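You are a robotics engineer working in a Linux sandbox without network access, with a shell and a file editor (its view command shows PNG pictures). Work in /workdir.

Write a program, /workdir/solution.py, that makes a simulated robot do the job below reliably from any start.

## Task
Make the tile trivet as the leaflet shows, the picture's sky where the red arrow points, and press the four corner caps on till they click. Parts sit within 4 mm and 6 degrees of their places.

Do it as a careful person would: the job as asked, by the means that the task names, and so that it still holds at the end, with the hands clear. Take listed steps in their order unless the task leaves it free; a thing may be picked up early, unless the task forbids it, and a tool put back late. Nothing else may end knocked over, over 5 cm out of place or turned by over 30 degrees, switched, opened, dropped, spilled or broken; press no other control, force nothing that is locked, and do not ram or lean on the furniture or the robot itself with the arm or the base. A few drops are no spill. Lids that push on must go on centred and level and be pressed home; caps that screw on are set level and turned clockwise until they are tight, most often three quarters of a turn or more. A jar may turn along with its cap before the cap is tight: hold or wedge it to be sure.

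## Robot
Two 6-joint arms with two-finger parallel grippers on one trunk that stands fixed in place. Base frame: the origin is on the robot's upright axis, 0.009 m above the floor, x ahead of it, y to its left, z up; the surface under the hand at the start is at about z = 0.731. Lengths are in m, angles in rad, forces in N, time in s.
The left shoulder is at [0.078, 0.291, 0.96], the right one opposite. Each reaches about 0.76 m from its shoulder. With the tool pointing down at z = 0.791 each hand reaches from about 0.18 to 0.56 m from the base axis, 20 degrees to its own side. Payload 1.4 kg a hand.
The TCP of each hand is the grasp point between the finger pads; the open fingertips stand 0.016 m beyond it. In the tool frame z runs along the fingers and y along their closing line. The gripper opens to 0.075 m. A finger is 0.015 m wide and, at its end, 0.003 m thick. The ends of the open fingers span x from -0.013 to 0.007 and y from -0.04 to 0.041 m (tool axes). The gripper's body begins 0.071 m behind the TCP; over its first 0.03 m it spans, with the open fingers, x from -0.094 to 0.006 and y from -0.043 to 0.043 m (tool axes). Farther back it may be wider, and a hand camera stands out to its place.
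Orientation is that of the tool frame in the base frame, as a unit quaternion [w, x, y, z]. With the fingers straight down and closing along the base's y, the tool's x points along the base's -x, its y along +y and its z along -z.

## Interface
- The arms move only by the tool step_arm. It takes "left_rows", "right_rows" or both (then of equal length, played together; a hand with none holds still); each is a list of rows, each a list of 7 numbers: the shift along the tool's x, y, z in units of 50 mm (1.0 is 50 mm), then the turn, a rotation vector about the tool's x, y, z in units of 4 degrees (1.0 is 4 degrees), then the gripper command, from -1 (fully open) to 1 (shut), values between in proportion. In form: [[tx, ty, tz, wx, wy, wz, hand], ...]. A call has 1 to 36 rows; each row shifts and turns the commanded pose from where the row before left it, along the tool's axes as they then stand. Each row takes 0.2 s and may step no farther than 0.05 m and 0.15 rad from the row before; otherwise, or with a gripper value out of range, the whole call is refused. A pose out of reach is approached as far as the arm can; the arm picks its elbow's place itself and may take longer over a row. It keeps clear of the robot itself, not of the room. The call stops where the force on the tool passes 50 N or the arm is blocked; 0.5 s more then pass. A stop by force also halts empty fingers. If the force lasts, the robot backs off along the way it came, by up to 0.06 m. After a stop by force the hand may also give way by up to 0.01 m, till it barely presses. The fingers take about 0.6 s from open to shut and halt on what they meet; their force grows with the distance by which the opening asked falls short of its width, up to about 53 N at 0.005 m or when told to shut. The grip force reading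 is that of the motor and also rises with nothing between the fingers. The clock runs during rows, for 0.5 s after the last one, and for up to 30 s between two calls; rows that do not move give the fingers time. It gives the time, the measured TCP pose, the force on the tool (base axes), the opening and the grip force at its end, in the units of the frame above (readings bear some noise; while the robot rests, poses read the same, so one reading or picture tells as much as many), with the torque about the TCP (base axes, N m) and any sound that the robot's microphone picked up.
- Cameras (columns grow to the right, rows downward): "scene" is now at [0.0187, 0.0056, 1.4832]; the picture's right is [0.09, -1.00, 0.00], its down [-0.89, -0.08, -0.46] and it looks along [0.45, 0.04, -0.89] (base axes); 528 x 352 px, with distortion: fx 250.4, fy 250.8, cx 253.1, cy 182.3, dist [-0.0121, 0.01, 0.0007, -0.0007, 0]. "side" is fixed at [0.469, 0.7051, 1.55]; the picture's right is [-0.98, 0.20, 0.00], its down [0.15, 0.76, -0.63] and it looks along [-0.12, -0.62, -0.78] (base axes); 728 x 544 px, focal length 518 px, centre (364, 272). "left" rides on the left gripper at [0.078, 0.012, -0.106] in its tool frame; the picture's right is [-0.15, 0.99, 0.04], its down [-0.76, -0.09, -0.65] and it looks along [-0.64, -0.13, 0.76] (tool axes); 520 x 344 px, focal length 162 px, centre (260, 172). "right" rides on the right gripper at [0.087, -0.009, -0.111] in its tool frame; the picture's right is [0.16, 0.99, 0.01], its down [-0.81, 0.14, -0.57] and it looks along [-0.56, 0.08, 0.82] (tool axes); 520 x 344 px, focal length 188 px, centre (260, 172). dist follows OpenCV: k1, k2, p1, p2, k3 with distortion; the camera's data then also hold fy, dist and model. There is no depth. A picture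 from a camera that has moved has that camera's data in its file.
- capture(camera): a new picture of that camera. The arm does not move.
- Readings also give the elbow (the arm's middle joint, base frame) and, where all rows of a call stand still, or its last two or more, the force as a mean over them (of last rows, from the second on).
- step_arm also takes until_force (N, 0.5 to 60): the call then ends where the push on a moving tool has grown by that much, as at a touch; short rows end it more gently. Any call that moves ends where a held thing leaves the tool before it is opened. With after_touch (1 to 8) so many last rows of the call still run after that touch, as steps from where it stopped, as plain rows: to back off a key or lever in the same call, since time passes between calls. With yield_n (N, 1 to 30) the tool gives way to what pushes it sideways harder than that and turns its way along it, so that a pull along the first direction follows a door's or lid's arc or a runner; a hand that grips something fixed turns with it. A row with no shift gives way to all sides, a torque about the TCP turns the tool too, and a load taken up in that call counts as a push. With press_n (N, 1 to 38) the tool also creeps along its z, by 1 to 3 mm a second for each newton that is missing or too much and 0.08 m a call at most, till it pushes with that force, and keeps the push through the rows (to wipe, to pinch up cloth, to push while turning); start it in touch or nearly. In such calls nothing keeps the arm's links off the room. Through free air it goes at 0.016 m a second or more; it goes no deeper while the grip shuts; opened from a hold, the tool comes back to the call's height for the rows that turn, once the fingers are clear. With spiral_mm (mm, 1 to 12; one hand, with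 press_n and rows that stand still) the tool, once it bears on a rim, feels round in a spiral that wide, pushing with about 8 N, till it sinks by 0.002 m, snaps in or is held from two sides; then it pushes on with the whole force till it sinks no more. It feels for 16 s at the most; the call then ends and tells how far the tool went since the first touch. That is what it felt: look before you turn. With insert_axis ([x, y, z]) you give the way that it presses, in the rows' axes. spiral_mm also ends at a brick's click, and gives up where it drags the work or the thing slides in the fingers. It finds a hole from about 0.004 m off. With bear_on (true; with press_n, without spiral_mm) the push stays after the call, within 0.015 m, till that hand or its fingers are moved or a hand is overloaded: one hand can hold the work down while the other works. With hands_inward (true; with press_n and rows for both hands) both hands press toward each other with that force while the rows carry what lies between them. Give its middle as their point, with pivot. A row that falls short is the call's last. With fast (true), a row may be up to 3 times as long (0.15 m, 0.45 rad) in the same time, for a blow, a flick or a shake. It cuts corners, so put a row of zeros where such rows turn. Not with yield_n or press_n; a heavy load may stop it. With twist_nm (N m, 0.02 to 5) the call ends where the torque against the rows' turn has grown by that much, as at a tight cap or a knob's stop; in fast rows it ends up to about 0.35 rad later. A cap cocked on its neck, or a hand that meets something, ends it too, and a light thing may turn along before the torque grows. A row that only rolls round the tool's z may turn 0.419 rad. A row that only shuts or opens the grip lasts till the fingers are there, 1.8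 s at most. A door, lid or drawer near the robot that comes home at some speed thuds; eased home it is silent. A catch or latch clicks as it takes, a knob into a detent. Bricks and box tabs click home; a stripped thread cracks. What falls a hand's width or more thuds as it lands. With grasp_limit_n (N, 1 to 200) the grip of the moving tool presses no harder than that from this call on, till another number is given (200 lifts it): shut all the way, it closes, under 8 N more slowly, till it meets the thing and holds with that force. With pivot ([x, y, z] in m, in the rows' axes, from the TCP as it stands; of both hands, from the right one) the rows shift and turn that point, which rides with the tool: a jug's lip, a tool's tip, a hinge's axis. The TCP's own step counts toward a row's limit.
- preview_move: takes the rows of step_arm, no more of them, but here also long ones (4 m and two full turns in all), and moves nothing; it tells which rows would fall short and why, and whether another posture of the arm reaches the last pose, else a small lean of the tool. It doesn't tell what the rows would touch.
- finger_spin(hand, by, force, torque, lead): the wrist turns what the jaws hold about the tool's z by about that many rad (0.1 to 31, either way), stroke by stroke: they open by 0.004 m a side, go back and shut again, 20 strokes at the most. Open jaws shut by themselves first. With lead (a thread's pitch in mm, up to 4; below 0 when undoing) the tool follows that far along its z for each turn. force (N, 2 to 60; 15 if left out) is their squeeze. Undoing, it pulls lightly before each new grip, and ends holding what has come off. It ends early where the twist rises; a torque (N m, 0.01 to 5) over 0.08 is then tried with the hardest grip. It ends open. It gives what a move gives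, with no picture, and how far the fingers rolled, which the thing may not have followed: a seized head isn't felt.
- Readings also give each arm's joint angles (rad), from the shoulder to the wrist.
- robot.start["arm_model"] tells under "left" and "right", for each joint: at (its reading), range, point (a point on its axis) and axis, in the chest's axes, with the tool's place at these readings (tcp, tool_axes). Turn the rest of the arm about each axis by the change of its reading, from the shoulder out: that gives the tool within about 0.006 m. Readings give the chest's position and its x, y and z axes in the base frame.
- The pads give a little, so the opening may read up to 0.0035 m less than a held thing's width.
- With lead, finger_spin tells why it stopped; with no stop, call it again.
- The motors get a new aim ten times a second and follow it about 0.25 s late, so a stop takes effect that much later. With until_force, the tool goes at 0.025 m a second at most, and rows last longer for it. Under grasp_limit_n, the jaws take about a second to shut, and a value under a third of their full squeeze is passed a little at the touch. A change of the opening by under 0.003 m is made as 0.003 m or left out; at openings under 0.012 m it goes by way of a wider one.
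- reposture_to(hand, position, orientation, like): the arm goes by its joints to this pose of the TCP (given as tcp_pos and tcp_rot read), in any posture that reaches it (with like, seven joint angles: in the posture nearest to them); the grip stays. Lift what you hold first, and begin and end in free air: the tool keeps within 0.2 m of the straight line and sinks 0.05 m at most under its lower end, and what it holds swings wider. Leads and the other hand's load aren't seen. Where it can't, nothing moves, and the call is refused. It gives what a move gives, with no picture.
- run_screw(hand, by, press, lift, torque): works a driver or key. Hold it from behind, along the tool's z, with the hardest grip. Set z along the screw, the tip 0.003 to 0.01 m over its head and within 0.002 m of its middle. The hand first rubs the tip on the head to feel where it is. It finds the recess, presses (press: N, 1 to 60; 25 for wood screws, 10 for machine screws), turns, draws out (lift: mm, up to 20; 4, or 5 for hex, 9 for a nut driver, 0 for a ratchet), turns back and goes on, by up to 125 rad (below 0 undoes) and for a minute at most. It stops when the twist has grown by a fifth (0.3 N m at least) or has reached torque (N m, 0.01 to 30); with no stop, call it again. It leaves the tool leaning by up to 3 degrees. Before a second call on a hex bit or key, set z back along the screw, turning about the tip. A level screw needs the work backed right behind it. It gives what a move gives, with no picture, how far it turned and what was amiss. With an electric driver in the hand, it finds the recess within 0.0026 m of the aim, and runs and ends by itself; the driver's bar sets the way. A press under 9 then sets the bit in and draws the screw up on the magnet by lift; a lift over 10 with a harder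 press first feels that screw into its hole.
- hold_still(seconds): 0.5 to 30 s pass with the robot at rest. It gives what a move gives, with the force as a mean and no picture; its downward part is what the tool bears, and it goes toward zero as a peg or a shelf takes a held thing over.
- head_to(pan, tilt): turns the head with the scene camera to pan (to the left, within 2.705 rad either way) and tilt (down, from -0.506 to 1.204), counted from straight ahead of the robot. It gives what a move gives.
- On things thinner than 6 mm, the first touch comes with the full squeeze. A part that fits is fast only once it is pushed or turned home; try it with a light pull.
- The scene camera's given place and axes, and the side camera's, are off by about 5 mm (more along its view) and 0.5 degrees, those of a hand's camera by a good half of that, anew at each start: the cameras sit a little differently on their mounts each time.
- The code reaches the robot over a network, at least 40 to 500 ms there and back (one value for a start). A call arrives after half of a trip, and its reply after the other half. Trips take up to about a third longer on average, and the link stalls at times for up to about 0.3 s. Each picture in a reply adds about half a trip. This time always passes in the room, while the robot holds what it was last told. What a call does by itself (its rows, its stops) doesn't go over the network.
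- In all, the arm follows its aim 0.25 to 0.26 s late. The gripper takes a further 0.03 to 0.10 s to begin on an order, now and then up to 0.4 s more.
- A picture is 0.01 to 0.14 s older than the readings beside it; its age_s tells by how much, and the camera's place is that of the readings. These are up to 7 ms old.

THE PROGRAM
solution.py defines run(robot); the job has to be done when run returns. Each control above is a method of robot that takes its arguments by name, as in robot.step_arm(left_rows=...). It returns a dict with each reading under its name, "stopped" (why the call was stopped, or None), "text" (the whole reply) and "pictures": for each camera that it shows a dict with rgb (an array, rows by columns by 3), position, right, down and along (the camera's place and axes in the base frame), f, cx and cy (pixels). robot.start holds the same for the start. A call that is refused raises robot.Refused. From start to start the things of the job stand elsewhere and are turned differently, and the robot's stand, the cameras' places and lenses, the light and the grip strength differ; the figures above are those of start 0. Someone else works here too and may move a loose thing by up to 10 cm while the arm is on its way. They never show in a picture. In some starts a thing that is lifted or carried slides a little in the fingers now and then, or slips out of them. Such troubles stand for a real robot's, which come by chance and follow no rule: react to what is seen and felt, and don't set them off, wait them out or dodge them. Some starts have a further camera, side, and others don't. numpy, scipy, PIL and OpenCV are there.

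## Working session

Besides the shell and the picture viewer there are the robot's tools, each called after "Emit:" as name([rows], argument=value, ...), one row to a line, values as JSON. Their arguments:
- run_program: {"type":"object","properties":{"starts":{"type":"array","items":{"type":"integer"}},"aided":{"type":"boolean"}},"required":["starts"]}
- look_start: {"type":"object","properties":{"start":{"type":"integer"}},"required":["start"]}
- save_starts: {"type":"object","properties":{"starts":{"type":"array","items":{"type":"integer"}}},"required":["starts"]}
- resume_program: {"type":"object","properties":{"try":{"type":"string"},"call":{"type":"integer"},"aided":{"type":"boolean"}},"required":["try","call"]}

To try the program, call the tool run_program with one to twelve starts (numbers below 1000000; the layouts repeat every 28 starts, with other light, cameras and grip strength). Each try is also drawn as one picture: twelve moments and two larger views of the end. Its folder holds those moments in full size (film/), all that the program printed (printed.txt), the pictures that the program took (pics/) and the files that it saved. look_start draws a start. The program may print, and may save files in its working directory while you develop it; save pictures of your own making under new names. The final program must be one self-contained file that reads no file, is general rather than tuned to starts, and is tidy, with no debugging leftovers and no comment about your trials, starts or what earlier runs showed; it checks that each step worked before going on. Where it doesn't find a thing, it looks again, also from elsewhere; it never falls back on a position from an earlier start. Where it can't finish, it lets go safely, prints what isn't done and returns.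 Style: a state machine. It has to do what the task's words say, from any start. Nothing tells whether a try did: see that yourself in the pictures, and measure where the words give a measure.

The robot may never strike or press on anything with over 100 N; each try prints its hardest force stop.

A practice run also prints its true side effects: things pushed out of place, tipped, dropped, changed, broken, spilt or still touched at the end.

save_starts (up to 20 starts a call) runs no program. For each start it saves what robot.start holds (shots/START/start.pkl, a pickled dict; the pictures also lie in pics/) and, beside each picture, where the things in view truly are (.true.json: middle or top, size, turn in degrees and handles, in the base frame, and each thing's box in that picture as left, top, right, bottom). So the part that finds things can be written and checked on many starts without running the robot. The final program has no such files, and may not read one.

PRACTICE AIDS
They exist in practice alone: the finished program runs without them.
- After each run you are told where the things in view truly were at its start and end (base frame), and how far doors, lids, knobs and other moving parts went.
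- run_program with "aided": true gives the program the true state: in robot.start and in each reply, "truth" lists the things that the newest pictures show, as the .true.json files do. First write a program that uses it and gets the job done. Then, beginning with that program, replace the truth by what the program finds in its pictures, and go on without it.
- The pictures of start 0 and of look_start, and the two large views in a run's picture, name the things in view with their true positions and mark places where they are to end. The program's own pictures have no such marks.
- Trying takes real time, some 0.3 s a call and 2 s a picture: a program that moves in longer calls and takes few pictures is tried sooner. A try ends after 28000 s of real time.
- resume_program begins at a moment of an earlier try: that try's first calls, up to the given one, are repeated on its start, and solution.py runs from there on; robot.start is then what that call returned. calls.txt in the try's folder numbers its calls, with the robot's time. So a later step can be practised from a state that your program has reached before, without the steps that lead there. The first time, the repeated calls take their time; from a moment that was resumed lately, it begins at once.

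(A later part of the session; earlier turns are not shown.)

```bash
cd /workdir && wc src/*.py && cat src/00*.py src/10*.py src/20*.py src/22*.py
```

```text
    25    129    764 src/00_head.py
   137    681   5183 src/10_geometry.py
    57    137   3656 src/20_picture.py
   176   1143   8663 src/22_shapes.py
   236   1510  13077 src/30_vision.py
   220   1222  10490 src/40_arm.py
   309   1995  17018 src/50_table.py
   325   2286  17585 src/60_plan.py
   212   1198  10646 src/70_skills.py
   245   1486  12152 src/75_build.py
   279   1287  12957 src/80_job.py
     3      6     65 src/90_run.py
  2224  13080 112256 total
"""Builds the tile trivet with a two-armed robot.

The scene camera finds the parts; the hand cameras measure them closely and, by looking at
the board, also tell how far the arms truly are from their readings. A state machine
(class Job) works through the leaflet's steps and checks each one before the next.

Poses are 4x4 matrices in the base frame; most helpers take whole stacks of them.
"""
import collections
import copy

import cv2
import numpy as np
from scipy import ndimage
from scipy.optimize import least_squares, linprog
from scipy.spatial.transform import Rotation

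MM = 0.001
DEG = np.pi / 180
X, Y, Z = 0, 1, 2
UP = np.array([0.0, 0.0, 1.0])


class Setback(Exception):
    """A step did not work out; the job lets go, looks again and retries."""
# ---------------------------------------------------------------- geometry

def shift(x=0.0, y=0.0, z=0.0):
    place = np.stack(np.broadcast_arrays(x, y, z), -1)
    pose = np.tile(np.eye(4), place.shape[:-1] + (1, 1))
    pose[..., :3, 3] = place
    return pose


def spin(axis, angle):
    pose = np.tile(np.eye(4), np.shape(angle) + (1, 1))
    i, j = (axis + 1) % 3, (axis + 2) % 3
    pose[..., i, i] = pose[..., j, j] = np.cos(angle)
    pose[..., j, i] = np.sin(angle)
    pose[..., i, j] = -np.sin(angle)
    return pose


def level(x, y, z, yaw):
    return shift(x, y, z) @ spin(Z, yaw)


def raised(pose, height):
    return shift(z=height) @ pose


def inverse(pose):
    return np.linalg.inv(pose)


def origin(pose):
    return pose[..., :3, 3]


def heading(pose):
    return np.arctan2(pose[..., 1, 0], pose[..., 0, 0])


def flat(pose, height):
    """The pose made level and brought to a height."""
    return level(pose[..., 0, 3], pose[..., 1, 3], height, heading(pose))


def length(vector):
    return np.linalg.norm(vector, axis=-1)


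def carried(pose, points):
    """Points (n x 3) given in the pose's frame, in the frame that the pose is given in."""
    return points @ np.swapaxes(pose[..., :3, :3], -1, -2) + pose[..., None, :3, 3]


def from_twist(twist):
    """The pose for a shift and a rotation vector."""
    pose = shift(*twist[:3])
    pose[:3, :3] = Rotation.from_rotvec(twist[3:]).as_matrix()
    return pose


def between(start, end):
    """The shift and rotation vector that lead from start to end, in the axes of start."""
    step = inverse(start) @ end
    return np.concatenate([origin(step), Rotation.from_matrix(step[..., :3, :3]).as_rotvec()], -1)


def straight(start, end):
    """Poses along the straight line from start to end."""
    whole = between(start, end)
    return np.array([start @ from_twist(share * whole) for share in np.linspace(0.1, 1, 10)])


def combinations(*choices):
    """One flat array for each list of choices; together they run through all combinations."""
    return [grid.ravel() for grid in np.meshgrid(*choices, indexing="ij")]


# ---------------------------------------------------------------- kinematics

SHOULDERS = {"left": np.array([0.06, 0.3, 0.96]), "right": np.array([0.06, -0.3, 0.96])}
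CRANK, UPPER_ARM, FOREARM, WRIST_LINK, ELBOW_BEND = 0.02, 0.264, 0.2522, 0.074, 0.2402
WRIST = shift(-0.044, 0, -0.1663)
DOWN = spin(Y, np.pi)
JOINTS_LOW = np.array([-2.5, -1.5, 0.42, -1.5, -1.5, -2.02])
JOINTS_HIGH = np.array([2.5, 2.0, 3.0, 1.5, 1.5, 2.02])
BACKLASH = 0.12 * DEG
# Likely size of an arm's errors: joint offsets, sag, the camera's mount and the arm's own mount.
OFFSETS, SAG, CAMERA_MOUNT, ARM_MOUNT = slice(0, 6), slice(6, 10), slice(10, 16), slice(16, 22)
ERROR_SPREAD = np.repeat([0.02, 0.05, 0.03, 0.1, 0.003, 0.005, 0.005, 0.02, 0.001],
                         [3, 3, 2, 2, 3, 3, 3, 2, 1])


def forward(side, joints):
    """The tool's pose at these joint angles."""
    q = np.moveaxis(joints, -1, 0)
    return (shift(*SHOULDERS[side]) @ spin(Z, q[0]) @ shift(CRANK)
            @ spin(Y, q[1]) @ shift(z=UPPER_ARM)
            @ spin(Y, q[2] - ELBOW_BEND) @ shift(z=FOREARM)
            @ spin(Y, q[3] + ELBOW_BEND) @ shift(z=WRIST_LINK)
            @ DOWN @ spin(X, q[4]) @ spin(Z, q[5]) @ DOWN @ inverse(WRIST))


def backward(side, pose, straightest=ELBOW_BEND):
    """The joint angles for a tool pose; out of reach, the tool falls short at the same height."""
    x, y, z = np.moveaxis(origin(pose @ WRIST) - SHOULDERS[side], -1, 0)
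    swing = np.arctan2(y, x)
    hand = spin(Z, -swing) @ pose @ DOWN
    pitch = np.arctan2(hand[..., 0, 2], hand[..., 2, 2])
    out = np.hypot(x, y) - CRANK + WRIST_LINK * np.sin(pitch)
    up = z + WRIST_LINK * np.cos(pitch)
    cosine = (out ** 2 + up ** 2 - UPPER_ARM ** 2 - FOREARM ** 2) / (2 * UPPER_ARM * FOREARM)
    excess = np.maximum(cosine - np.cos(straightest - ELBOW_BEND), 0)
    out = np.sqrt(np.maximum(out ** 2 - 2 * UPPER_ARM * FOREARM * excess, 0))
    elbow = np.arccos(np.clip(cosine - excess, -1, 1))
    lift = np.arctan2(out, up) - np.arctan2(FOREARM * np.sin(elbow),
                                            UPPER_ARM + FOREARM * np.cos(elbow))
    return np.stack([swing, lift, elbow + ELBOW_BEND, pitch + np.pi - lift - elbow - ELBOW_BEND,
                     -np.arcsin(hand[..., 1, 2]),
                     np.arctan2(hand[..., 1, 0], hand[..., 1, 1])], -1)


def joint_errors(joints, errors):
    """True minus read joint angles: a fixed offset each, and sag under the arm's weight."""
    q = np.moveaxis(joints, -1, 0)
    wrist = 0.12 * np.sin(q[1] + q[2] + q[3]) * np.cos(q[4])
    elbow = wrist + 0.5 * np.sin(q[1] + q[2] - ELBOW_BEND)
    shoulder = elbow + 0.9 * np.sin(q[1])
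    sag = np.zeros_like(joints)
    sag[..., 1:5] = np.stack([shoulder, elbow, wrist, 0.12 * np.sin(q[4])], -1) * errors[SAG]
    return errors[OFFSETS] + sag


def arm_mount(side, errors):
    return shift(*SHOULDERS[side]) @ from_twist(errors[ARM_MOUNT]) @ shift(*-SHOULDERS[side])


def true_pose(side, joints, errors):
    return arm_mount(side, errors) @ forward(side, joints + joint_errors(joints, errors))
# ---------------------------------------------------------------- the kit

# The trivet's picture, sky up: 4 x 3 tiles of 16 x 16 letters.
PICTURE = """
---y--y--y------------------------------------------------------
---y-yyyy-----------------------rRryM--------------------:------
y--yYYYYY--yy-----------------RPrRRPrR=----------------:WWW.----
-yyYYYYYYYy:--------==------MRrWRRRrWrRM--------------:.WWWW.:--
--yYYYYYYYy-----------------RRWWRRRRWWRR-------------:WWWWWWW.::
yyYYYYYYYYPyyy::::--::-----RRrWWRRRRWWrRR-------::-:-:WWWWWWWW::
--YYYYYYYYy::::::::::::::::RRWWPRRRRWWrRR-------:::::::......:::
--yYYYYYYYy--:::::::::::::yRRWWPRRRRPWPRR-------::::::::::::::::
-yyYYYYYYPyy::::::::::::::rRRWWPRRRRPWPRR---::::::::::::::::::::
y--yYYYYP:::y:::WW.:::::::rRRWWPRRRRPWPRR--:::::::::::::::::::::
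:--y--y:yy:::::WWWWW:::::::RRWWPRRRRWWrRR::::::::::-:--:::::::::
:-yy--y::y:::.WWWWWWW.:::::rRrWWRRRRWWRRr:::::::::::-:::::::::::
::y:::y::::::WWWWWWWW.::::::RRWWRRRrWPRR::::::::::::::::::::::::
::::::y::::::.WWWWWWW.::::::rRPWRRRrWrRy:::::::::::::::::----:::
:::::::::::::::..........:::.RrWRRRrWRR:::::::::::::::::::::.:::
::::::::::::::::.............rRWrRRPPR::::::::::................
...............................RPRRWRr::::::::::................
........WW.....................rWRRPR:::::::::::................
.......WWWW....................:.rrry::::::::::.................
......WWWWWW.......................::::................RR.......
......M.W.MM:......................:...........:......RRRR......
....-MMM:MMMM:.......:M:........BBBg..........:G.....RRRRRR.....
...:MMMMMMMMMM:.....:MMM:.......BBBg..........gF...rRRRRRRRRr...
..:MMMMMMMMMMMM:...-MMMMM:......BBBg..........GF..rRRRRRRRRRRr..
.:MMMMMMMMMMMMMM:.MMMMMMMM:...................GF.ygWWWWWWWWWWggg
:MMMMMMMMMMMMMMMMMMMMMMMMMMM................ygFFgggW..WWWW..Wggg
MMMMMMMMMMMMMMMMMMMMMMMMMMMMM............ygggGFFgggW==WPPW~=Wggg
MMMMMMMMMMMMMMMMMMMMMMMMMMMMMM.........ygggGgGFFGggW::WBBW::Wggg
MMMMMMMMMMMMMMMMMMMMMMMMMMMMMMM.....yggggggFggGFgggWWWWBBWWWWggg
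MMMMMMMMMMMMMMMMMMMMMMMM:MMMMMMM..ygggggggGFGGGggggWWWWBBWWWWgGG
MMMMMMMMMMMMMMMMMMMMMMMM.MMMMMMMMggGGGGGGGFFFGGGGGGggggPPggggGGG
=======================M..=====MGGGGGGGGGGFFFGGGGGGGGGyPPGGGGGGG
=================----=PgWW.----=GGGGGGGGGGFFFFGGGGGGGgyygGGGGGGG
=====================yYgWWW-=====GGGGGGGGGFFFGGGGGGGGgPygGggGGGG
=====================YYgWWWW=======~GGGGGGFFFGGGGGGGGyPyGgPPgGGG
====================yYYgWWWW:========~GGGFFFFFGGGGGGgPPyGgPPgGGG
=~===~~=~~==~~=~====YYYgWWWWW-========GGGFFFFFGGGGGGyPPgGGggGGGG
~B~~~~~~~~~~~~~~===PYYYgWWWWW.========~GGFFFFFFGGGGgyPPgGGGGGGGG
~B~F~~~~~~~~:RM~==yYYYYgWWWWWW-=======~GGGFFFFGGGGGyPPyGGGGGGGGG
~BFB~~~~~~~~.M~~==PYYYYgWWWWWW.=~=====~GGFFFFFGGGGyPPPgGGGgPgGGG
~~~BBF~~~~~~.-~~==MMMMM~========~~~~~~~GFFFFFFFGGyPPPyGGGGgYPGGG
~~~~BF~~-:.:.-~~=RRRRRRRRRRRRRM=~~~~~~~~FFFFFFFFyPPPygGGGGgggGGG
~~~~~~~.WWWWW.~~=MRRRRRRRRRRRR==~~~~~~~GGGGBGGGgPPPPgGGGGGGGGGGG
~~~~~~~.WWWWWW~~~~RRRRRRRRRRR~==~~~~~~GGGGGBGGgPPPPyGGgBBGGGGgGG
~~~~~~~~-...:~~~~~~MMMMMMMMMM~~~~~~~~GGGGGGFGgPPPPygGGBRBgGGBBBg
~~~~~~~~~~~~~~~~~~~~~~~~~~~~~~~~~~~GGGGGGGGGgPPPPPgGGGgBgGGGBRBg
~~~~~~~~~~~~~~~~~~~~~~~~~~~~~~~~~~GGGGGGGGGgPPPPPyGGGGGGGGGGgBgG
~~~~~~~~~~~~~~~~~~~~~~~~~~~~~~~~~GGGGGGGGGgPPPPPygGGGGGGGGGGGGGg
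"""
PALETTE = {".": (165, 196, 208), ":": (118, 168, 198), "-": (82, 146, 186), "=": (50, 108, 148),
           "~": (40, 80, 116), "W": (232, 230, 216), "Y": (222, 172, 25), "y": (160, 168, 115),
           "R": (196, 48, 40), "M": (92, 85, 124), "G": (70, 128, 46), "g": (100, 156, 63),
           "F": (38, 74, 40), "P": (208, 178, 112), "B": (92, 55, 35), "r": (212, 135, 118)}
TABLE, WHITE, BEIGE, RED = (125, 130, 122), (235, 232, 222), (224, 208, 178), (195, 55, 45)
WOOD, BRASS = (125, 78, 52), (165, 125, 55)
ARROW = np.array([[0, 54.8], [-31.3, 7.25], [-11.8, 7.25], [-11.8, -50.5],
                  [11.8, -50.5], [11.8, 7.25], [31.3, 7.25]])
CORNERS = np.array([[-1, 1], [1, 1], [1, -1], [-1, -1]])
PEGS = CORNERS * [107.0, 83.0]
FIELD, GRID, TILE_WIDTH = np.array([96.8, 72.8]), 48.4, 47.7
BOARD_HEIGHT, PEG_HEIGHT, RAIL_HEIGHT, TILE_HEIGHT = 14, 22, 14, 10
CAP_PROFILE = [(8, 0), (8, 8.5), (5.2, 11.5)]


def box(half_x, half_y, bottom, top, x=0, y=0):
    return [[x - half_x, y - half_y, bottom], [x + half_x, y + half_y, top]]


def grown(boxes, margin):
    return boxes + np.array([[-margin], [margin]])


def stroke(start, end, z=0, drawn=False):
    """Edge samples along a line: point, direction, and whether it is a thin drawn line."""
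    run = np.subtract(end, start)
    span = length(run)
    return [[*(start + run * at / span), z, *run / span, 0, drawn]
            for at in np.linspace(2, span - 2, int(span / 3) + 1)]


def outline(corners, z=0):
    return sum((stroke(a, b, z) for a, b in zip(corners, np.roll(corners, 1, 0))), [])


def circle(radius, z, x=0, count=24):
    return [[x + radius * np.cos(a), radius * np.sin(a), z, -np.sin(a), np.cos(a), 0, False]
            for a in np.arange(count) * 2 * np.pi / count]


def clear_of(edges, boxes):
    """The edge samples that do not lie against the side of one of the boxes."""
    near, points = boxes + MM * np.array([[-1.3, -1.3, 0.5], [1.3, 1.3, 0.5]]), edges[:, None, :3]
    return edges[~((points > near[:, 0]) & (points < near[:, 1])).all(2).any(1)]


class Shape:
    """A kind of part: its bulk as boxes, its edges, and its look from above.

    It is described in nominal millimetres and kept in metres, at the kit's scale.
    """

    def __init__(self, kind, scale, boxes, edges, face, rim=6):
        self.kind, self.unit = kind, scale * MM
        self.boxes = np.array(boxes) * self.unit
        self.edges = np.array(edges) * np.repeat([self.unit, 1], [3, 4])
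        self.face = face * self.unit
        self.size = self.boxes[:, 1].max(0)
        self.thinnest = self.size[2] if kind == "cap" else 2 * self.size[1]  # between the fingers
        self.underside = np.c_[tuple(combinations(np.linspace(-1, 1, 13), [-1, 0, 1], 0))] * self.size
        columns, rows = 2 * np.int32(np.round(self.size[:2] / self.unit) + rim)
        self.look = np.full((rows, columns, 3), TABLE, np.float32)
        self.middle = np.array([columns - 1, rows - 1]) / 2
        self.radius = length(self.middle) * self.unit

    def grid(self):
        """The x of the look's columns and the y of its rows."""
        return [np.arange(-half, half + 1) * self.unit for half in self.middle]

    def paint(self, corners, colour):
        inside = corners - 0.5 * np.sign(corners) + self.middle
        cv2.fillPoly(self.look, [np.int32(np.round(inside))], colour)

    def pattern(self, turn, cell, half):
        """The look, turned and resampled, as zero-mean tones, and the weight of each cell."""
        warp = cv2.getRotationMatrix2D(self.middle, -turn / DEG, self.unit / cell)
        warp[:, 2] += half - self.middle
        size = (2 * half + 1,) * 2
        soft = cv2.GaussianBlur(self.look, (0, 0), 0.75 * cell / self.unit)
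        pattern = tones(cv2.warpAffine(soft, warp, size, borderMode=cv2.BORDER_REPLICATE))
        pattern[..., 1:] = cv2.GaussianBlur(pattern, (0, 0), 0.9)[..., 1:]  # cameras smear colour
        weight = cv2.warpAffine(np.ones(soft.shape[:2], np.float32), warp, size)
        return pattern - np.tensordot(weight, pattern) / weight.sum(), weight

    def joined(self, other, slot):
        """This shape with another one built in, square to its axes; a seam is no edge."""
        whole, edges = copy.copy(self), other.edges
        if other.kind == "cap":
            slot, edges = shift(*origin(slot)), edges[:0]
        boxes = np.sort(carried(slot, other.boxes), 1)
        edges = np.c_[carried(slot, edges[:, :3]), edges[:, 3:6] @ slot[:3, :3].T, edges[:, 6:]]
        whole.boxes = np.r_[self.boxes, boxes]
        whole.edges = np.r_[clear_of(self.edges, boxes), clear_of(edges, self.boxes)]
        whole.face += 0.2 * (other.face - whole.face)
        warp = cv2.getRotationMatrix2D(other.middle, -heading(slot) / DEG, 1)
        warp[:, 2] += self.middle - other.middle + origin(slot)[:2] / self.unit
        look = cv2.warpAffine(other.look, warp, self.look.shape[1::-1], flags=cv2.INTER_NEAREST,
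                              borderValue=TABLE)
        whole.look = np.where((look == TABLE).all(2, keepdims=True), self.look, look)
        return whole

    def excerpt(self, other, slot):
        """The other shape as it looks in its slot in this one, with its surroundings."""
        piece = copy.copy(other)
        piece.look = cv2.getRectSubPix(self.look, other.look.shape[1::-1],
                                       self.middle + origin(slot)[:2] / self.unit)
        return piece

    def trimmed(self):
        """The shape as it looks on top of other things: for a tile, without the table round it."""
        piece = copy.copy(self)
        if self.kind == "tile":
            piece.look, piece.middle = self.look[6:-6, 6:-6], self.middle - 6
        return piece

    def edges_from(self, eye):
        """The edge samples that an eye at this point of the shape's frame sees."""
        points = self.edges[:, :3]
        if self.kind == "cap":
            shadow = (points - eye)[:, :2] / (eye - points)[:, 2:]
            return self.edges[cv2.convexHull(shadow.astype(np.float32), returnPoints=False)[:, 0]]
        return self.edges[~shaded(eye, points, grown(self.boxes, -0.2 * MM))]


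def board_shape(scale):
    rim, field = CORNERS * [121, 97], CORNERS * [96.5, 72.4]
    lines = sum([stroke((x, -72), (x, 72), drawn=True) for x in (-GRID, 0, GRID)]
                + [stroke((-96, y), (96, y), drawn=True) for y in (-GRID / 2, GRID / 2)], [])
    lines = [s for s in lines if cv2.pointPolygonTest(np.float32(ARROW), s[:2], True) < -4]
    boxes = [box(121, 97, -BOARD_HEIGHT, 0)] + [box(3, 3, 0, PEG_HEIGHT, *peg) for peg in PEGS]
    edges = outline(rim) + outline(rim, -BOARD_HEIGHT) + outline(field) + outline(ARROW) + lines
    shape = Shape("board", scale, boxes, edges, 0, rim=12)
    for corners, colour in (rim, WHITE), (field, BEIGE), (ARROW, RED):
        shape.paint(corners, colour)
    return shape


def rail_shape(scale, long):
    """A long rail has its half laps on top, a short one below."""
    hole, lap = (PEGS[1, 0], RAIL_HEIGHT) if long else (PEGS[1, 1], RAIL_HEIGHT / 2)
    whole, middle = CORNERS * [hole + 10, 9.8], CORNERS * [hole - 10.3, 9.8]
    edges = outline(whole if long else middle, RAIL_HEIGHT)
    for end in -1, 1:
        edges += circle(3.4, lap, end * hole) + stroke(*middle[:2] * end)
        if not long:
            corners = CORNERS * [10, 9.8] * end + [end * hole, 0]
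            edges += sum((stroke(a, b, lap) for a, b in zip(corners, corners[1:])), [])
    boxes = [box(*middle[1], 0, RAIL_HEIGHT), box(*whole[1], lap - RAIL_HEIGHT / 2, lap)]
    shape = Shape("rail", scale, boxes, edges, RAIL_HEIGHT, rim=10)
    shape.paint(whole, WOOD)
    shape.on_side = fallen_rail_shape(scale, long)
    return shape


def fallen_rail_shape(scale, long):
    """A rail on its side, with its top toward y; only its ends tell which way round that is."""
    end, lap = (PEGS[1, 0] + 10, RAIL_HEIGHT / 2) if long else (PEGS[1, 1] + 10, -RAIL_HEIGHT / 2)
    half = np.array([[end - 20.3, -lap], [end - 20.3, 0], [end, 0], [end, lap]])
    edges = outline(np.r_[half, half[::-1] * [-1, 1]], 19.6)
    edges += 2 * [sample for sample in edges if abs(sample[0]) > end - 21]
    shape = Shape("rail", scale, [box(end, abs(lap), 0, 19.6)], edges, 19.6, rim=10)
    shape.paint(CORNERS * [end, lap], WOOD)
    return shape


def tile_shape(scale, row, column):
    shape = Shape("tile", scale, [box(23.9, 23.9, 0, TILE_HEIGHT)],
                  outline(CORNERS * 23.45, TILE_HEIGHT), TILE_HEIGHT)
    lines = PICTURE.split()[16 * row:16 * row + 16]
    face = [[PALETTE[letter] for letter in line[16 * column:16 * column + 16]] for line in lines]
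    shape.look[6:-6, 6:-6] = np.kron(face[::-1], np.ones((3, 3, 1)))
    return shape


def cap_shape(scale):
    radius, height = np.max(CAP_PROFILE, 0)
    edges = sum((circle(*ring, count=48) for ring in CAP_PROFILE), [])
    shape = Shape("cap", scale, [box(radius, radius, 0, height)], edges, height / 2, rim=8)
    shape.paint(np.array(circle(radius + 0.5, 0))[:, :2], BRASS)
    return shape
```

```bash
cd /workdir && cat src/70*.py src/75*.py
```

```text
# ---------------------------------------------------------------- handling

HEAD_TILT = 1.05
DRAG_FORCE = {"rail": 3.0, "tile": 3.0, "cap": 1.0}


class Handler:
    """Moves the arms over the table, and handles the loose parts."""

    def __init__(self, robot):
        self.robot = robot
        self.arms = [Arm(robot, side) for side in SHOULDERS]
        self.arm = self.arms[0]  # the one at work
        self.table = None
        self.pan, self.scene_error = None, shift()

    def travel(self, arm, goal):
        """Takes the hand to the goal, round what may be tall and over all else."""
        table, path = self.table, arm.route(goal, 0)
        if table:
            points = hand_points(max(arm.width, arm.opening))
            if arm.load:
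                points = np.r_[points, carried(arm.hold, arm.load.shape.underside)]
            paths = np.array([arm.route(goal, pull) for pull in np.linspace(0, 0.2, 6)])
            points = carried(paths, points)
            depth = table.walls[map_cells(points)].max(2)
            best = (np.maximum(depth.max(1) - depth[0, [0, -1]].max(), 4 * MM)
                    + 0.1 * (~arm.reaches(paths[:, 15:-15], -0.05)).mean(1)).argmin()
            ground = table.relief(arm.load)[map_cells(points[best])] + table.height
            lift = (ground + 0.01 - points[best, ..., 2]).max(1).clip(0, 0.12)
            path = raised(paths[best], ndimage.uniform_filter1d(ndimage.maximum_filter1d(lift, 25), 13))
        arm.follow(np.r_[straight(arm.pose, path[0]), path, straight(path[-1], goal)], 0.04)
        arm.settle(goal, 6 * MM, most_strain=0.05)

    def park(self, arm):
        outward = np.sign(SHOULDERS[arm.side][1])
        aside = hand_at(level(0.2, 0.56 * outward, 0.96, 1.1 * outward))
        if length(origin(aside) - origin(arm.pose)) > 0.03:
            self.travel(arm, aside)

    def call(self, arm, goal):
        """Brings an arm to the goal with the other one out of the way."""
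        self.park(next(other for other in self.arms if other is not arm))
        self.arm = arm
        self.travel(arm, goal)

    def overview(self, pan=0.0):
        """The scene camera's picture with both arms out of the way."""
        for arm in sorted(self.arms, key=lambda arm: -abs(arm.pose[1, 3])):
            self.park(arm)
        if pan != self.pan:
            self.robot.head_to(pan=pan, tilt=HEAD_TILT)
            self.pan = pan
        picture = self.robot.capture(camera="scene")["pictures"]["scene"]
        return View(picture, camera_pose(picture) @ self.scene_error)

    def sight(self, view, part, shape, reach, turn=0.0):
        """How well, at best, a loose part in a hand camera's picture fits a shape, and at which pose."""
        table, plain, finds = self.table, self.table.view_for(shape, view), []
        for rest in table.rests(part):
            guess, score = plain.search(shape if table.on_table(part) else shape.trimmed(), rest @ spin(Z, turn),
                                        reach + abs(rest - part.pose)[2, 3], SMALL_TURNS[shape.kind], 1.5 * MM)
            pose, share = (plain if shape.kind == "cap" else view).measure(shape, guess, table.solids(part))
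            finds.append(((score + share) * (min(score, share) > 0.3) - 0.08 * bool(finds), pose))
        return max(finds, key=lambda find: find[0])

    def locate(self, view, part, reach, least):
        """Measures a loose part in a hand camera's picture."""
        if self.table.camouflaged(part):
            self.table.spot_on_board(view, part)
        else:
            merit, pose = self.sight(view, part, part.shape, reach)
            if merit < least - 0.15 * (part.name == "cap"):
                self.table.doubt(part)
            else:
                part.pose = pose
        if part.pose is None:
            raise Setback(f"the {part.name} is not where it was seen")

    def check_posture(self, view, rail):
        """Sees whether a rail lies upright or on one of its sides."""
        believed, _ = self.sight(view, rail, rail.shape, 0.025)
        postures = (rail.upright, 0), (rail.upright.on_side, 0), (rail.upright.on_side, np.pi)
        merit, pose, shape = max(((*self.sight(view, rail, shape, 0.025, turn), shape) for shape, turn in postures),
                                 key=lambda find: find[0])
        if merit > max(believed + 0.03, 1.1):
            rail.shape, rail.pose, rail.sighting, rail.score = shape, pose, None, FAIR_LIKENESS
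            raise Setback(f"the {rail.name} lies on another face")

    def approach(self, move, opening):
        """Brings the hand just above its grasp on a loose part, steering by eye."""
        _, arm, part, grasp, _ = move
        arm.opening = opening
        self.call(arm, raised(part.pose @ grasp, HOVER))
        view = arm.look()
        if part.shape.kind == "tile" and self.table.on_table(part):
            self.table.identify_tile(view, part)
        if part.shape.kind == "rail" and part.maybe_fallen:
            self.check_posture(view, part)
        self.locate(view, part, 0.025, 1.1)
        if part.shape.kind == "rail" and self.table.on_table(part):
            self.table.identify_rail(view, part)
        for attempt in range(5):
            if not arm.reaches(part.pose @ grasp, 0.01):
                break
            arm.go(raised(part.pose @ grasp, part.shape.size[2] + 5 * MM))
            self.locate(arm.look(), part, 0.01, 0.9)
            if length((origin(part.pose @ grasp) - origin(arm.pose))[:2]) < (2 + 0.4 * attempt) * MM:
                return
        raise Setback(f"the hand does not get over the {part.name}")

    def touch_down(self, depth):
        """Lowers the hand until it rests lightly on something, about this far below."""
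        arm, aim = self.arm, self.arm.pose[2, 3] - depth - 2 * MM
        arm.nudge(-UP * (depth + 2 * MM))
        for _ in range(8):
            before, aim = arm.pose[2, 3], aim - 2 * MM
            arm.nudge(-UP * 2 * MM)
            if before - arm.pose[2, 3] < 0.5 * MM:
                if before - aim > 5 * MM:  # or the fingers would snap down as they open
                    arm.nudge(UP * (before - aim - 3 * MM))
                return
        raise Setback("found nothing to rest on")

    def rise(self, height):
        self.arm.settle(raised(self.arm.pose, height), 5 * MM, most_strain=0.15)

    def let_go(self, room=6 * MM):
        arm = self.arm
        arm.grip(arm.width + room)
        if arm.load and abs(arm.pose[2, 1]) > 0.6:  # one finger is under the part
            arm.nudge(arm.pose[:3, 2] * [-0.03, -0.03, 0], 0.015)
        arm.load = arm.hold = None
        self.rise(0.025)

    def pick(self, move):
        _, arm, part, grasp, _ = move
        self.approach(move, opening_for(part.shape))
        arm.settle(part.pose @ grasp, 1.2 * MM)
        arm.grip(0)
        if not part.shape.thinnest - 4 * MM < arm.width < 2 * part.shape.size[1] + 2 * MM:
            raise Setback(f"the fingers missed the {part.name}")
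        along, _, deep = origin(inverse(arm.pose) @ part.pose) - origin(inverse(grasp))
        arm.load, arm.hold = part, shift(along, 0, deep) @ inverse(grasp)
        part.sighting, part.score = None, FAIR_LIKENESS
        arm.go(raised(arm.pose, 0.02))
        self.check_hold(arm.look())

    def check_hold(self, view):
        """Measures how the part sits in the fingers."""
        arm, shape = self.arm, self.arm.load.shape
        if not arm.holds():
            raise Setback(f"the {arm.load.name} slipped out")
        turn, spread = np.arctan2(-arm.hold[1, 0], arm.hold[1, 1]), IN_HAND * OUTLINE_ONLY
        if shape.kind != "cap":
            turn, spread = np.round(turn / (90 * DEG)) * 90 * DEG, IN_HAND
        slides = shift(*combinations(np.arange(-12, 13) * MM, [-MM, 0, MM]))
        slides = slides[length(origin(slides)) < shape.size[0] / 3]
        held = arm.hold @ spin(Z, turn)
        still, slid = (view.fit(shape, guess, spread)
                       for guess in (arm.pose @ held, view.choose(shape, arm.pose @ slides @ held)))
        pose, share = slid if slid[1] > still[1] + 0.03 else still
        if share > 0.4:
            arm.hold = inverse(arm.pose) @ pose @ spin(Z, -turn)
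        elif shape.kind != "cap":  # a dark cap hardly stands out from the fingers
            raise Setback(f"the {arm.load.name} has shifted in the fingers")

    def put_down(self, goal):
        """Sets the held part on the table."""
        arm, part = self.arm, self.arm.load
        self.travel(arm, raised(goal @ inverse(arm.hold), HOVER))
        if not arm.holds():
            raise Setback(f"the {part.name} slipped out")
        for _ in range(2):
            arm.go(raised(goal @ inverse(arm.hold), 4 * MM))
            height = (arm.pose @ arm.hold - goal)[2, 3]
            if height < 8 * MM:
                break
        if height > 8 * MM and len(self.table.vain_tries) < 4:
            raise Setback(f"something lies under the {part.name}")
        self.touch_down(min(height, 4 * MM))
        part.pose = flat(arm.pose @ arm.hold, self.table.height)
        self.let_go(0.02 if part.name == "cap" else JAW_ROOM)

    def cap_top(self, part):
        """The way that a loose cap's top points, from two low views; zero if these do not tell."""
        (radius, _, height), (arm, hands) = part.shape.size, low_views(self.table, part)
        attitudes = spin(Z, np.r_[0, 0, COMPASS]) @ spin(Y, np.r_[0, np.pi, 0 * COMPASS + np.pi / 2])
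        bodies = carried(attitudes, part.shape.edges[:, :3] - UP * height / 2)
        bodies = np.concatenate([scale * bodies for scale in (0.85, 0.92, 1, 1.08)])
        arm.opening, fits = 0, np.zeros(len(attitudes))
        for hand in hands:
            self.call(arm, raised(hand, HOVER))
            arm.settle(hand, 3 * MM)
            fits += arm.look().coverage(bodies + origin(part.pose) + UP * radius).reshape(4, -1).max(0)
            self.rise(HOVER)
        return attitudes[fits.argmax(), :3, 2] * (fits.max() > 0.8)

    def drag(self, move):
        """Slides a part along with the shut fingers bearing on it."""
        _, arm, part, touch, goal = move
        way = origin(goal) - origin(part.pose)
        self.approach(move, 0)
        arm.settle(raised(part.pose @ touch, 8 * MM), 2 * MM)
        arm.go(part.pose @ touch)
        self.table.vain_tries.append(arm.pose)  # should the part stay where it is
        arm.press(DRAG_FORCE[part.shape.kind])
        arm.nudge(way * (1 + 4 * MM / length(way)))
        arm.press(0)
        part.pose = flat(shift(*way) @ part.pose, goal[2, 3])
        part.sighting, part.score = None, GOOD_LIKENESS
        self.rise(0.03)
# ---------------------------------------------------------------- building

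MOST_PECKS = 20
PROBE_HEIGHT, PROBE_GIVE = 0.012, 1.7 * MM


class Builder(Handler):
    """Fits the parts to the board."""

    def sight_board(self, view):
        """The board's pose as the working arm's camera sees it now."""
        arm, board = self.arm, self.table.board
        others = [(part.shape, arm.pose @ arm.hold if part is arm.load else part.pose)
                  for part in self.table.loose()]
        pose, share = view.measure(board.shape, board.pose, others)
        for enough, *scope in (0.78, 0.03, SMALL_TURNS["board"], 2 * MM), (0.5, 0.14, WIDE_TURNS, 4 * MM):
            if share < enough:
                guess, _ = view.search(board.shape, board.pose, *scope)
                rival, its_share = view.measure(board.shape, guess, others)
                if its_share > share + min(4 * length(origin(rival) - origin(pose)), 0.1):
                    pose, share = rival, its_share
        moved = length(origin(pose) - origin(board.pose))
        if share >= 0.5:
            board.pose = flat(pose, board.pose[2, 3])
        if share < 0.5 or moved > 0.04:
            raise Setback("the board is not where it was")
        return pose

    def hand_to(self, arm, hand, opening):
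        """Lowers the empty hand to a pose on the board; returns that pose in the base frame."""
        arm.opening = opening
        self.call(arm, raised(self.table.board.pose @ hand, 0.022))
        hand = self.sight_board(arm.look()) @ hand
        arm.settle(raised(hand, 0.014), 2.5 * MM)
        arm.settle(hand, 1.4 * MM)
        return hand

    def fingers_to(self, spot, turns=(0, 180), pressing=False):
        """Brings the handier arm's shut fingers to a spot on the board, a flat side toward its y."""
        turn, tilt, roll = combinations(np.array(turns) * DEG, BUILD_TILTS, np.array([-10, 0, 10]) * DEG)
        hands = hand_at(spot @ spin(Z, turn) @ shift(z=7 * MM * np.abs(np.sin(tilt))), tilt, roll)
        poses = self.table.board.pose @ hands
        costs = np.array([effort(self.table, self.table.fixtures, arm, poses, 0)
                          + 0.2 * length(arm.joints_for(poses) - arm.joints) + 2 * (arm is not self.arm)
                          + (tilt / 0.3) ** 2 + (roll / 0.12) ** 2 + pressing * pressing_cost(arm, poses)
                          for arm in self.arms])
        if np.isinf(costs.min()):
            raise Setback("the board is out of reach")
        which, best = np.unravel_index(costs.argmin(), costs.shape)
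        return self.hand_to(self.arms[which], hands[best], 0)

    def probe(self, above):
        """Presses down from a pose just above a face; returns how much higher that is than thought."""
        self.arm.nudge(-2 * PROBE_HEIGHT * UP)
        gap = PROBE_HEIGHT + PROBE_GIVE - (above - self.arm.pose)[2, 3]
        self.rise(0.025)
        return gap

    def gauge(self, arm):
        """Sets the fingertips on the bare board, to learn how far they stand out."""
        x, y, turn, tilt = combinations([-0.06, 0, 0.06], [-0.04, 0, 0.04], np.arange(0, 360, 30) * DEG,
                                        BUILD_TILTS)
        hands = hand_at(level(x, y, PROBE_HEIGHT + 7 * MM * np.abs(np.sin(tilt)), turn), tilt)
        cost = effort(self.table, self.table.relief(), arm, self.table.board.pose @ hands, 0) + (tilt / 0.2) ** 2
        if cost.min() < AWKWARD_GRASP:
            gap = self.probe(self.hand_to(arm, hands[cost.argmin()], 0))
            arm.overhang = np.clip(arm.overhang + 0.9 * gap, -8 * MM, 8 * MM)

    def tow(self, move):
        """Pulls the board along the table by one of its pegs."""
        arm = move.arm
        self.hand_to(arm, move.grasp, 0.02)
        arm.grip(0)
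        if not 2 * MM < arm.width < 0.01:
            raise Setback("the fingers missed the peg")
        goal = move.goal @ move.grasp
        strain = arm.settle(raised(goal, arm.pose[2, 3] - goal[2, 3]), 5 * MM, most_strain=0.1)
        arm.nudge(-0.8 * strain, 0.01)
        self.let_go(0.025)

    def align(self, goal, tolerance):
        """Steers the held part to a pose over the board by eye; returns the board's pose.

        Where that takes many looks, they disagree, and it goes by their mean.
        """
        arm, board = self.arm, None
        for attempt in range(10):
            view = arm.look()
            self.check_hold(view)
            seen = self.sight_board(view)
            board = seen if attempt < 4 else board @ from_twist(between(board, seen) / (attempt - 2))
            if self.miss(board @ goal) < tolerance * (1 + 0.15 * attempt):
                return board
            self.steer(board @ goal, tolerance, (1, 0.8) if attempt < 3 else (0.6, 0.5, 0.5, 0.5))
        raise Setback(f"the {arm.load.name} does not come to rest over its place")

    def steer(self, place, tolerance, gains):
        """Brings the held part to a place by the arm's readings; a stretched arm needs low gains."""
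        arm = self.arm
        for gain in gains:
            if self.miss(place) > tolerance:
                arm.go(arm.pose @ from_twist(gain * between(arm.pose, place @ inverse(arm.hold))))

    def offset(self, place):
        """How far the two ends of the held part are from a place, in its axes."""
        ends = np.outer([-1, 1], [self.arm.load.shape.size[0], 0, 0])
        return carried(inverse(place) @ self.arm.pose @ self.arm.hold, ends) - ends

    def miss(self, place):
        return length(self.offset(place) * [1, 1, 0.4]).max()

    def release(self, slot):
        """Lets go of the held part on the board."""
        self.arm.load.pose = flat(self.arm.pose @ self.arm.hold, (self.table.board.pose @ slot)[2, 3])
        self.let_go()

    def thread(self, slot):
        """Lowers the held rail onto its pegs; returns its slot's pose in the base frame."""
        arm = self.arm
        peg_top = PEG_HEIGHT * self.table.unit - arm.load.shape.boxes[-1, 0, 2]
        for _ in range(4):
            place = self.align(raised(slot, peg_top + 4 * MM), 0.9 * MM) @ slot
            arm.nudge(-UP * 0.015, 0.004)
            for radius in 4 * MM, 7 * MM, 10 * MM, 13 * MM:
                if self.offset(place)[:, 2].max() > peg_top - 5 * MM:
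                    arm.stir(radius)
            if self.offset(place)[:, 2].max() < peg_top - 5 * MM:
                return place
            arm.nudge(UP * 0.014)
        raise Setback("the rail does not go onto its pegs")

    def fit_rail(self, part, slot):
        """Threads a rail onto its two pegs, presses it down and feels that it is."""
        place = self.thread(slot)
        tiled = bool(self.table.built("tile"))
        self.touch_down(max(self.offset(place)[:, 2].mean() - tiled * TILE_HEIGHT * self.table.unit, 0))
        if self.offset(place)[:, 2].mean() > 4.5 * MM:  # a half lap may have caught on its mate
            self.arm.stir(6 * MM)
        self.release(slot)
        for along in 0, 0.7, -0.7, 0:
            top = slot @ shift(*part.shape.size * [along, 0, 1])
            gap = self.probe(self.fingers_to(raised(top, PROBE_HEIGHT), range(0, 360, 30)))
            if along == 0 and abs(gap) < 3.3 * MM:
                return
        raise Setback("the rail does not go all the way down")

    def push_tile(self, slot, turn, way):
        """Pushes a tile home along its y, turned by turn, from this far out."""
        spot = slot @ spin(Z, turn) @ shift(0, -TILE_WIDTH / 2 * self.table.unit - way - 0.011, 3 * MM)
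        self.fingers_to(spot)
        direction = (self.table.board.pose @ spot)[:3, 1]
        self.arm.nudge(direction * (way + 0.014))
        self.arm.nudge(-direction * 0.011)
        self.rise(0.025)

    def misplacement(self, view, board, part, slot):
        """How far a tile lies from its slot (x, y and turn), and how sure that is."""
        whole, place = self.table.board.shape, board @ slot
        guess, score = view.search(whole.joined(part.shape, slot).excerpt(part.shape, slot), place,
                                   0.015, SMALL_TURNS["tile"], 1.5 * MM)
        pose, share = view.measure(part.shape, guess)
        return between(place, pose if share > 0.7 else guess)[[0, 1, 5]], score

    def true_up(self, part, slot):
        """Looks at a tile on the board and pushes it until it sits in its slot."""
        for tolerance in np.array([1.8, 2.2, 2.6, 3, 3.5]) * MM:
            view = self.arm.look()
            (x, y, turn), score = self.misplacement(view, self.sight_board(view), part, slot)
            if score < FAIR_LIKENESS:
                break
            if max(abs(x), abs(y), abs(turn) * 0.04) < tolerance:
                return
            if x > tolerance and slot[0, 3] < TILE_WIDTH * self.table.unit:
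                self.push_tile(slot @ shift(0, y), np.pi / 2, x)
            else:
                self.push_tile(slot, 0, max(-y, 0) + 2 * MM)
        raise Setback(f"the {part.name} is not in its place")

    def slide_in(self, start, way):
        """Slides a row's last tile up along the right rail, past its neighbour's corner."""
        arm, right, up = self.arm, start[:3, 0], start[:3, 1]
        for sideways in np.array([9, -4, -2, -2, 6, 4]) * MM:
            arm.nudge(right * sideways)
            arm.nudge(up * 0.02)
            if self.offset(start)[:, 1].mean() > 0.012:
                arm.nudge(up * (way - 0.02))
                return
            arm.nudge(-up * 0.02)
        raise Setback("the row's last tile does not go in")

    def lay_tile(self, part, slot):
        """Sets a tile against its neighbour or rail, short of its place, and pushes it home."""
        column, start = round(slot[0, 3] / (TILE_WIDTH * self.table.unit) + 1.5), entry(part.shape, slot)
        self.align(raised(start, 0.019), 2 * MM)
        board = self.align(raised(start, 2.5 * MM), 1.3 * MM)
        if column == 3:
            self.slide_in(board @ start, (slot - start)[1, 3] - LAST_PUSH)
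        else:
            self.arm.nudge(board[:3, 0] * -9 * MM)
        self.touch_down(1 * MM)
        _, y, height = self.offset(board @ slot).mean(0)
        if height > 5 * MM:
            raise Setback(f"the {part.name} rests on something")
        self.release(slot)
        self.push_tile(slot, 0, -y)
        if column == 2:
            self.push_tile(slot, np.pi / 2, 0)
        self.true_up(part, slot)

    def peck(self, slot):
        """Dabs the held cap down where its peg most likely is, until it drops over it."""
        arm, hover, on_top = self.arm, shift(z=0.012), 6.5 * MM
        grid = np.arange(-4.5, 5, 0.5) * MM
        spots = np.c_[tuple(combinations(grid, grid))]
        chance = 1 / (1 + (length(spots) / (3 * MM)) ** 2) ** 2
        for attempt in range(MOST_PECKS):
            if attempt % 4 == 0:
                place = self.align(slot @ hover, 1.5 * MM) @ slot
            aim = place @ shift(*spots[chance.argmax()])
            self.steer(aim @ hover, 0.9 * MM, (1, 0.8, 0.6, 0.6))
            arm.go(raised(aim, 2 * MM) @ inverse(arm.hold), 0.004)
            chance *= 1 - 0.8 * np.exp(-(length(spots - self.offset(place).mean(0)[:2]) / (1.8 * MM)) ** 2)
            arm.press(4)
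            x, y, height = self.offset(place).mean(0)
            if arm.clicked or height < on_top - 3.5 * MM and np.hypot(x, y) < 6 * MM and arm.holds():
                return
            on_top = np.clip(height, on_top, 0.01)
            arm.press(0)
            arm.nudge(origin(hover))
        raise Setback("the cap does not go onto its peg")

    def press_cap(self, part, slot):
        """Sets a cap on its peg and presses it, at last from on top, until it clicks."""
        self.arm.clicked = False
        self.peck(slot)
        clicked = self.arm.press_home()
        self.release(slot)
        for _ in range(2):
            if not clicked:
                self.fingers_to(raised(slot, part.shape.size[2] + 4 * MM), range(0, 360, 30), pressing=True)
                self.arm.clicked = False
                clicked = self.arm.press_home()
                self.rise(0.025)
        if not clicked:
            raise Setback("the cap does not click")
```

```bash
cd /workdir && cat src/80*.py src/90*.py
```

```text
# ---------------------------------------------------------------- the job

MOST_SETBACKS, MOST_MOVES, MOST_INSPECTIONS = 12, 50, 4  # for one step of the leaflet


def lookouts(arm, board):
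    """Poses well above the table from which the arm's camera sees the board, the best first."""
    random = np.random.default_rng(1)
    x, y, z, turn, tilt, roll = random.uniform([-0.2, -0.2, 0.07, -2.6, -0.3, -0.45],
                                               [0.06, 0.2, 0.18, 2.6, 0.7, 0.45], (8000, 6)).T
    poses = hand_at(shift(*origin(board)) @ level(x, y, z, turn), tilt, roll)
    poses = poses[arm.reaches(poses, 0.1)]
    hand = carried(poses, hand_points(0))
    poses = poses[(hand[..., 0].min(1) > 0.22) & (hand[..., 0].max(1) < board[0, 3] + 0.12)
                  & (hand[..., 2].min(1) > board[2, 3] + 0.06)]
    marks = carried(board, np.c_[tuple(combinations(np.linspace(-0.1, 0.1, 7), np.linspace(-0.08, 0.08, 5), 0))])
    arm.grip(0)
    shown = arm.look().shows(carried(arm.pose @ inverse(poses), marks)).mean(1)
    sight = origin(poses @ arm.mount) - origin(board)
    good = (shown > 0.8) & (length(sight) < 0.33) & (sight[:, 2] > 0.6 * length(sight))
    if not good.any():
        raise Setback("the board is too far away to look at")
    return poses[good][(length(sight) + length(sight[:, :2]) - 10 * shown)[good].argsort()]


def varied(arm, poses, count):
    """So many of the poses, with postures as different as can be."""
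    joints = arm.joints_for(poses) * [3, 2, 1.5, 1.5, 2, 0.8]
    chosen = [length(joints - joints.mean(0)).argmin()]
    while len(chosen) < count:
        chosen.append(length(joints[:, None] - joints[chosen]).min(1).argmax())
    return poses[sorted(chosen, key=lambda index: joints[index, 5])]


class Job(Builder):
    """The state machine. Each state is a method that returns the next one, or None at the end."""

    def __init__(self, robot):
        super().__init__(robot)
        self.steps, self.done = leaflet(MM), []
        self.move, self.ungauged = None, list(self.arms)
        self.setbacks = self.moves = self.unseen = self.inspections_due = 0

    def run(self, state):
        while state:
            try:
                state = state()
            except (Setback, self.robot.Refused) as trouble:
                print("Setback:", trouble)
                self.setbacks += 1
                state = self.recover if self.setbacks < MOST_SETBACKS else self.give_up

    def measure_up(self):
        """Finds the board, and from views of it the kit's scale and the arms' errors."""
        scene = self.overview([0.0, 0.0, 0.4, -0.4][self.setbacks % 4])
        face = TABLE_HEIGHT + BOARD_HEIGHT * MM
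        eye, seen = origin(scene.pose), find_board(scene, board_shape(1), face)
        scale = (eye[2] - face) / (eye[2] - seen[2, 3])
        board = rough = level(*eye + scale * (origin(seen) - eye), heading(seen))
        looks = []
        for arm in self.arms:
            for pose in varied(arm, lookouts(arm, board), 12 + self.setbacks):
                self.call(arm, pose)
                view = arm.look()
                looks.append((arm, arm.joints, arm.mount, view))
        scene = self.overview(self.pan)
        if length(between(seen, find_board(scene, board_shape(1), face))[[0, 1, 5]] * [1, 1, 0.1]) > 3 * MM:
            raise Setback("the board was moved")
        for least in 1, 3, 8:  # each round makes the board easier to find in the next
            board, factor = calibrate(sightings_in(looks, board_shape(scale), board, least), rough)
        table = Table(self.arms, scale * factor, board)
        self.scene_error = (inverse(scene.pose) @ board
                            @ inverse(find_board(scene, table.board.shape, face)) @ scene.pose)
        table.find_surface(self.overview())
        self.table, self.steps, self.setbacks = table, leaflet(table.unit), 0
        return self.survey

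    def survey(self):
        """Brings the knowledge of the table up to date."""
        if not self.steps:
            return self.finish
        table, view = self.table, self.overview()
        table.review(view, undisturbed=not self.setbacks)
        table.discover([view], GOOD_LIKENESS)
        self.unseen = min(self.unseen, len(table.missing()))
        return self.plan if self.wanted() and len(table.missing()) == self.unseen else self.look_around

    def look_around(self):
        """Searches for missing parts from elsewhere: with the head turned, then with the hands."""
        table = self.table
        views = [self.overview(pan) for pan in (0.55, -0.55, 0.0)][::-1]
        table.discover(views, GOOD_LIKENESS)
        if table.missing():
            views.append(self.view_board())
            if table.missing()[-1].name == "cap" and table.missing()[-1].maybe_fallen:
                table.spot_on_board(views[-1], table.missing()[-1])
        if table.missing():
            for arm in self.arms:
                arm.opening, outward = 0, np.sign(SHOULDERS[arm.side][1])
                for y in 0.58, 0.36, 0.12:
                    self.call(arm, hand_at(level(0.32, y * outward, table.height + 0.13, 1.2 * outward)))
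                    views.append(arm.look())
            table.discover(views, FAIR_LIKENESS)
        self.unseen = len(table.missing())
        return self.plan

    def plan(self):
        """Chooses the next move: first room and reach for the board, then the leaflet's step."""
        table = self.table
        self.moves += 1
        if self.moves > MOST_MOVES:
            return self.give_up
        if self.ungauged:
            return self.feel_board
        board, reserved = table.board.pose, False
        in_the_way = ([part for part in table.loose() if not table.on_table(part)]
                      or table.lying_in(table.area([table.board], -6 * MM)))
        if not in_the_way and step_costs(table, self.steps, board[None]).max() > AWKWARD_SLOT:
            self.move, swept = best_tow(table, self.steps)
            if self.move.cost < 0:
                board, reserved, in_the_way = self.move.goal, swept, table.lying_in(swept)
                if not in_the_way:
                    return self.move_board
        parts = in_the_way or self.wanted()
        if not parts:
            raise Setback(f"no {self.steps[0][0]} in sight")
        if not in_the_way and self.inspections_due and table.built("tile") and self.steps[0][0] != "cap":
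            return self.inspect
        options, slots = [], dict(self.steps[::-1])
        for part in parts:
            if part.shape is not part.upright and table.on_table(part):
                options.append((best_roll(table, part), self.right_rail))
            elif not in_the_way:
                options.append((best_build(table, part, slots[part.name]), self.build))
            if min((move.cost for move, _ in options), default=np.inf) > DETOUR_COST:
                options.append((best_detour(table, part, slots[part.name], board, reserved), self.move_over))
        if all(hard_to_grasp(table, part) for part in parts):
            options += [(best_drag(table, part), self.draw_in) for part in parts]
        self.move, state = min(options, key=lambda option: option[0].cost)
        if self.move.cost > HOPELESS:
            self.table.doubt(self.move.part)
            raise Setback(f"cannot get at the {self.move.part.name}")
        suspect_cap = self.move.part.name == "cap" and self.move.part.maybe_fallen
        return self.right_cap if state == self.build and suspect_cap else state

    def feel_board(self):
        if self.setbacks < 3:
            self.gauge(self.ungauged[-1])
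        self.ungauged.pop()
        return self.survey

    def move_board(self):
        self.tow(self.move)
        self.table.board.pose = self.move.goal
        return self.survey

    def draw_in(self):
        self.suspect_fall()
        self.drag(self.move)
        return self.survey

    def move_over(self):
        self.pick(self.move)
        self.put_down(self.move.goal)
        return self.survey

    def right_rail(self):
        self.move_over()
        self.move.part.shape = self.move.part.upright
        return self.survey

    def right_cap(self):
        """Sees how a cap lies and turns it toward upright; short of room, moves it elsewhere first."""
        table, part = self.table, self.move.part
        top = self.cap_top(part)
        if top[2] > 0.5 or not top.any() and self.moves > MOST_MOVES / 5:
            part.maybe_fallen = False
            return self.build
        self.move = best_turn(table, part, top)
        if self.move.cost > AWKWARD_GRASP:
            self.move = best_detour(table, part, self.steps[0][1], table.board.pose,
                                    table.area([table.board, part], 0.07) | (MAP_X < 0.28) | (MAP_X > 0.5), top)
        return self.move_over

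    def build(self):
        """Does the leaflet's next step."""
        _, arm, part, _, goal = self.move
        board = self.table.board
        slot = inverse(board.pose) @ goal
        self.pick(self.move)
        self.travel(arm, raised(goal @ inverse(arm.hold), 0.036))
        self.inspections_due = MOST_INSPECTIONS
        {"rail": self.fit_rail, "tile": self.lay_tile, "cap": self.press_cap}[part.shape.kind](part, slot)
        self.done.append((self.steps.pop(0), part, board.shape))
        part.slot, board.shape = slot, board.shape.joined(part.shape, slot)
        self.setbacks = self.moves = 0
        self.table.vain_tries.clear()
        if part.shape.kind != "tile" or len(self.table.built("tile")) % 4:
            self.inspections_due = 0  # only after a setback or a full row
        return self.survey

    def inspect(self):
        """Looks over the laid tiles; one that has shifted is pushed back, one that is gone laid anew."""
        self.inspections_due -= 1
        board, (gone, shifted) = self.table.board, self.faults()
        in_front = [part for part in self.table.built("tile")[-4:] if part in shifted]
        if gone:
            while gone[0].slot is not None:
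                step, part, board.shape = self.done.pop()
                part.slot = None
                self.steps.insert(0, step)
        elif in_front:
            self.true_up(in_front[0], in_front[0].slot)
        else:
            self.inspections_due = 0
        return self.survey

    def recover(self):
        """Gets the working hand empty and clear of the work."""
        arm, table = self.arm, self.table
        if table is None:
            return self.measure_up
        table.vain_tries.append(arm.pose)
        self.suspect_fall()
        if arm.holds():
            self.rise(0.03)
            places, cramped = resting_places(table, arm.load)
            hands = places @ inverse(arm.hold)
            cost = (effort(table, table.relief(arm.load), arm, hands, arm.width + JAW_ROOM) + cramped
                    + mistrust(table, hands) + 5 * length(origin(places) - origin(arm.pose)))
            self.put_down(places[cost.argmin()])
        elif arm.pose[2, 3] < table.height + 0.12:
            self.let_go()
        arm.load = arm.hold = None
        return self.survey

    def finish(self):
        """Takes a last look at the trivet and clears the hands."""
        self.overview()
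        for part in self.faults()[0]:
            print("Not done: the", part.name, "is out of its place")
        self.overview()

    def give_up(self):
        print("Not done:", ", ".join(name for name, _ in self.steps))
        for leave in self.recover, self.overview:
            try:
                leave()
            except (Setback, self.robot.Refused) as trouble:
                print("While clearing the hands:", trouble)

    def suspect_fall(self):
        """A part that is dragged or dropped may fall over, and like parts cannot be told apart."""
        for part in self.table.parts:
            part.maybe_fallen |= self.move is not None and part.name == self.move.part.name

    def wanted(self):
        """The loose parts that would do for the next step."""
        return [part for part in self.table.loose() if part.name == self.steps[0][0]]

    def view_board(self):
        """A picture of the whole board from the nearer hand."""
        board = self.table.board.pose
        arm = min(self.arms, key=lambda arm: length(origin(board) - SHOULDERS[arm.side]))
        self.park(arm)
        self.call(arm, lookouts(arm, board)[0])
        return arm.look()

    def faults(self):
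        """The laid tiles that are gone, and those that have shifted."""
        view = self.view_board()
        board, gone, shifted = self.sight_board(view), [], []
        for part in self.table.built("tile"):
            (x, y, turn), score = self.misplacement(view, board, part, part.slot)
            if score < 0.3:
                gone.append(part)
            elif np.hypot(x, y) > 4 * MM or abs(turn) > 6.5 * DEG:
                shifted.append(part)
        return gone, shifted
def run(robot):
    job = Job(robot)
    job.run(job.measure_up)
```

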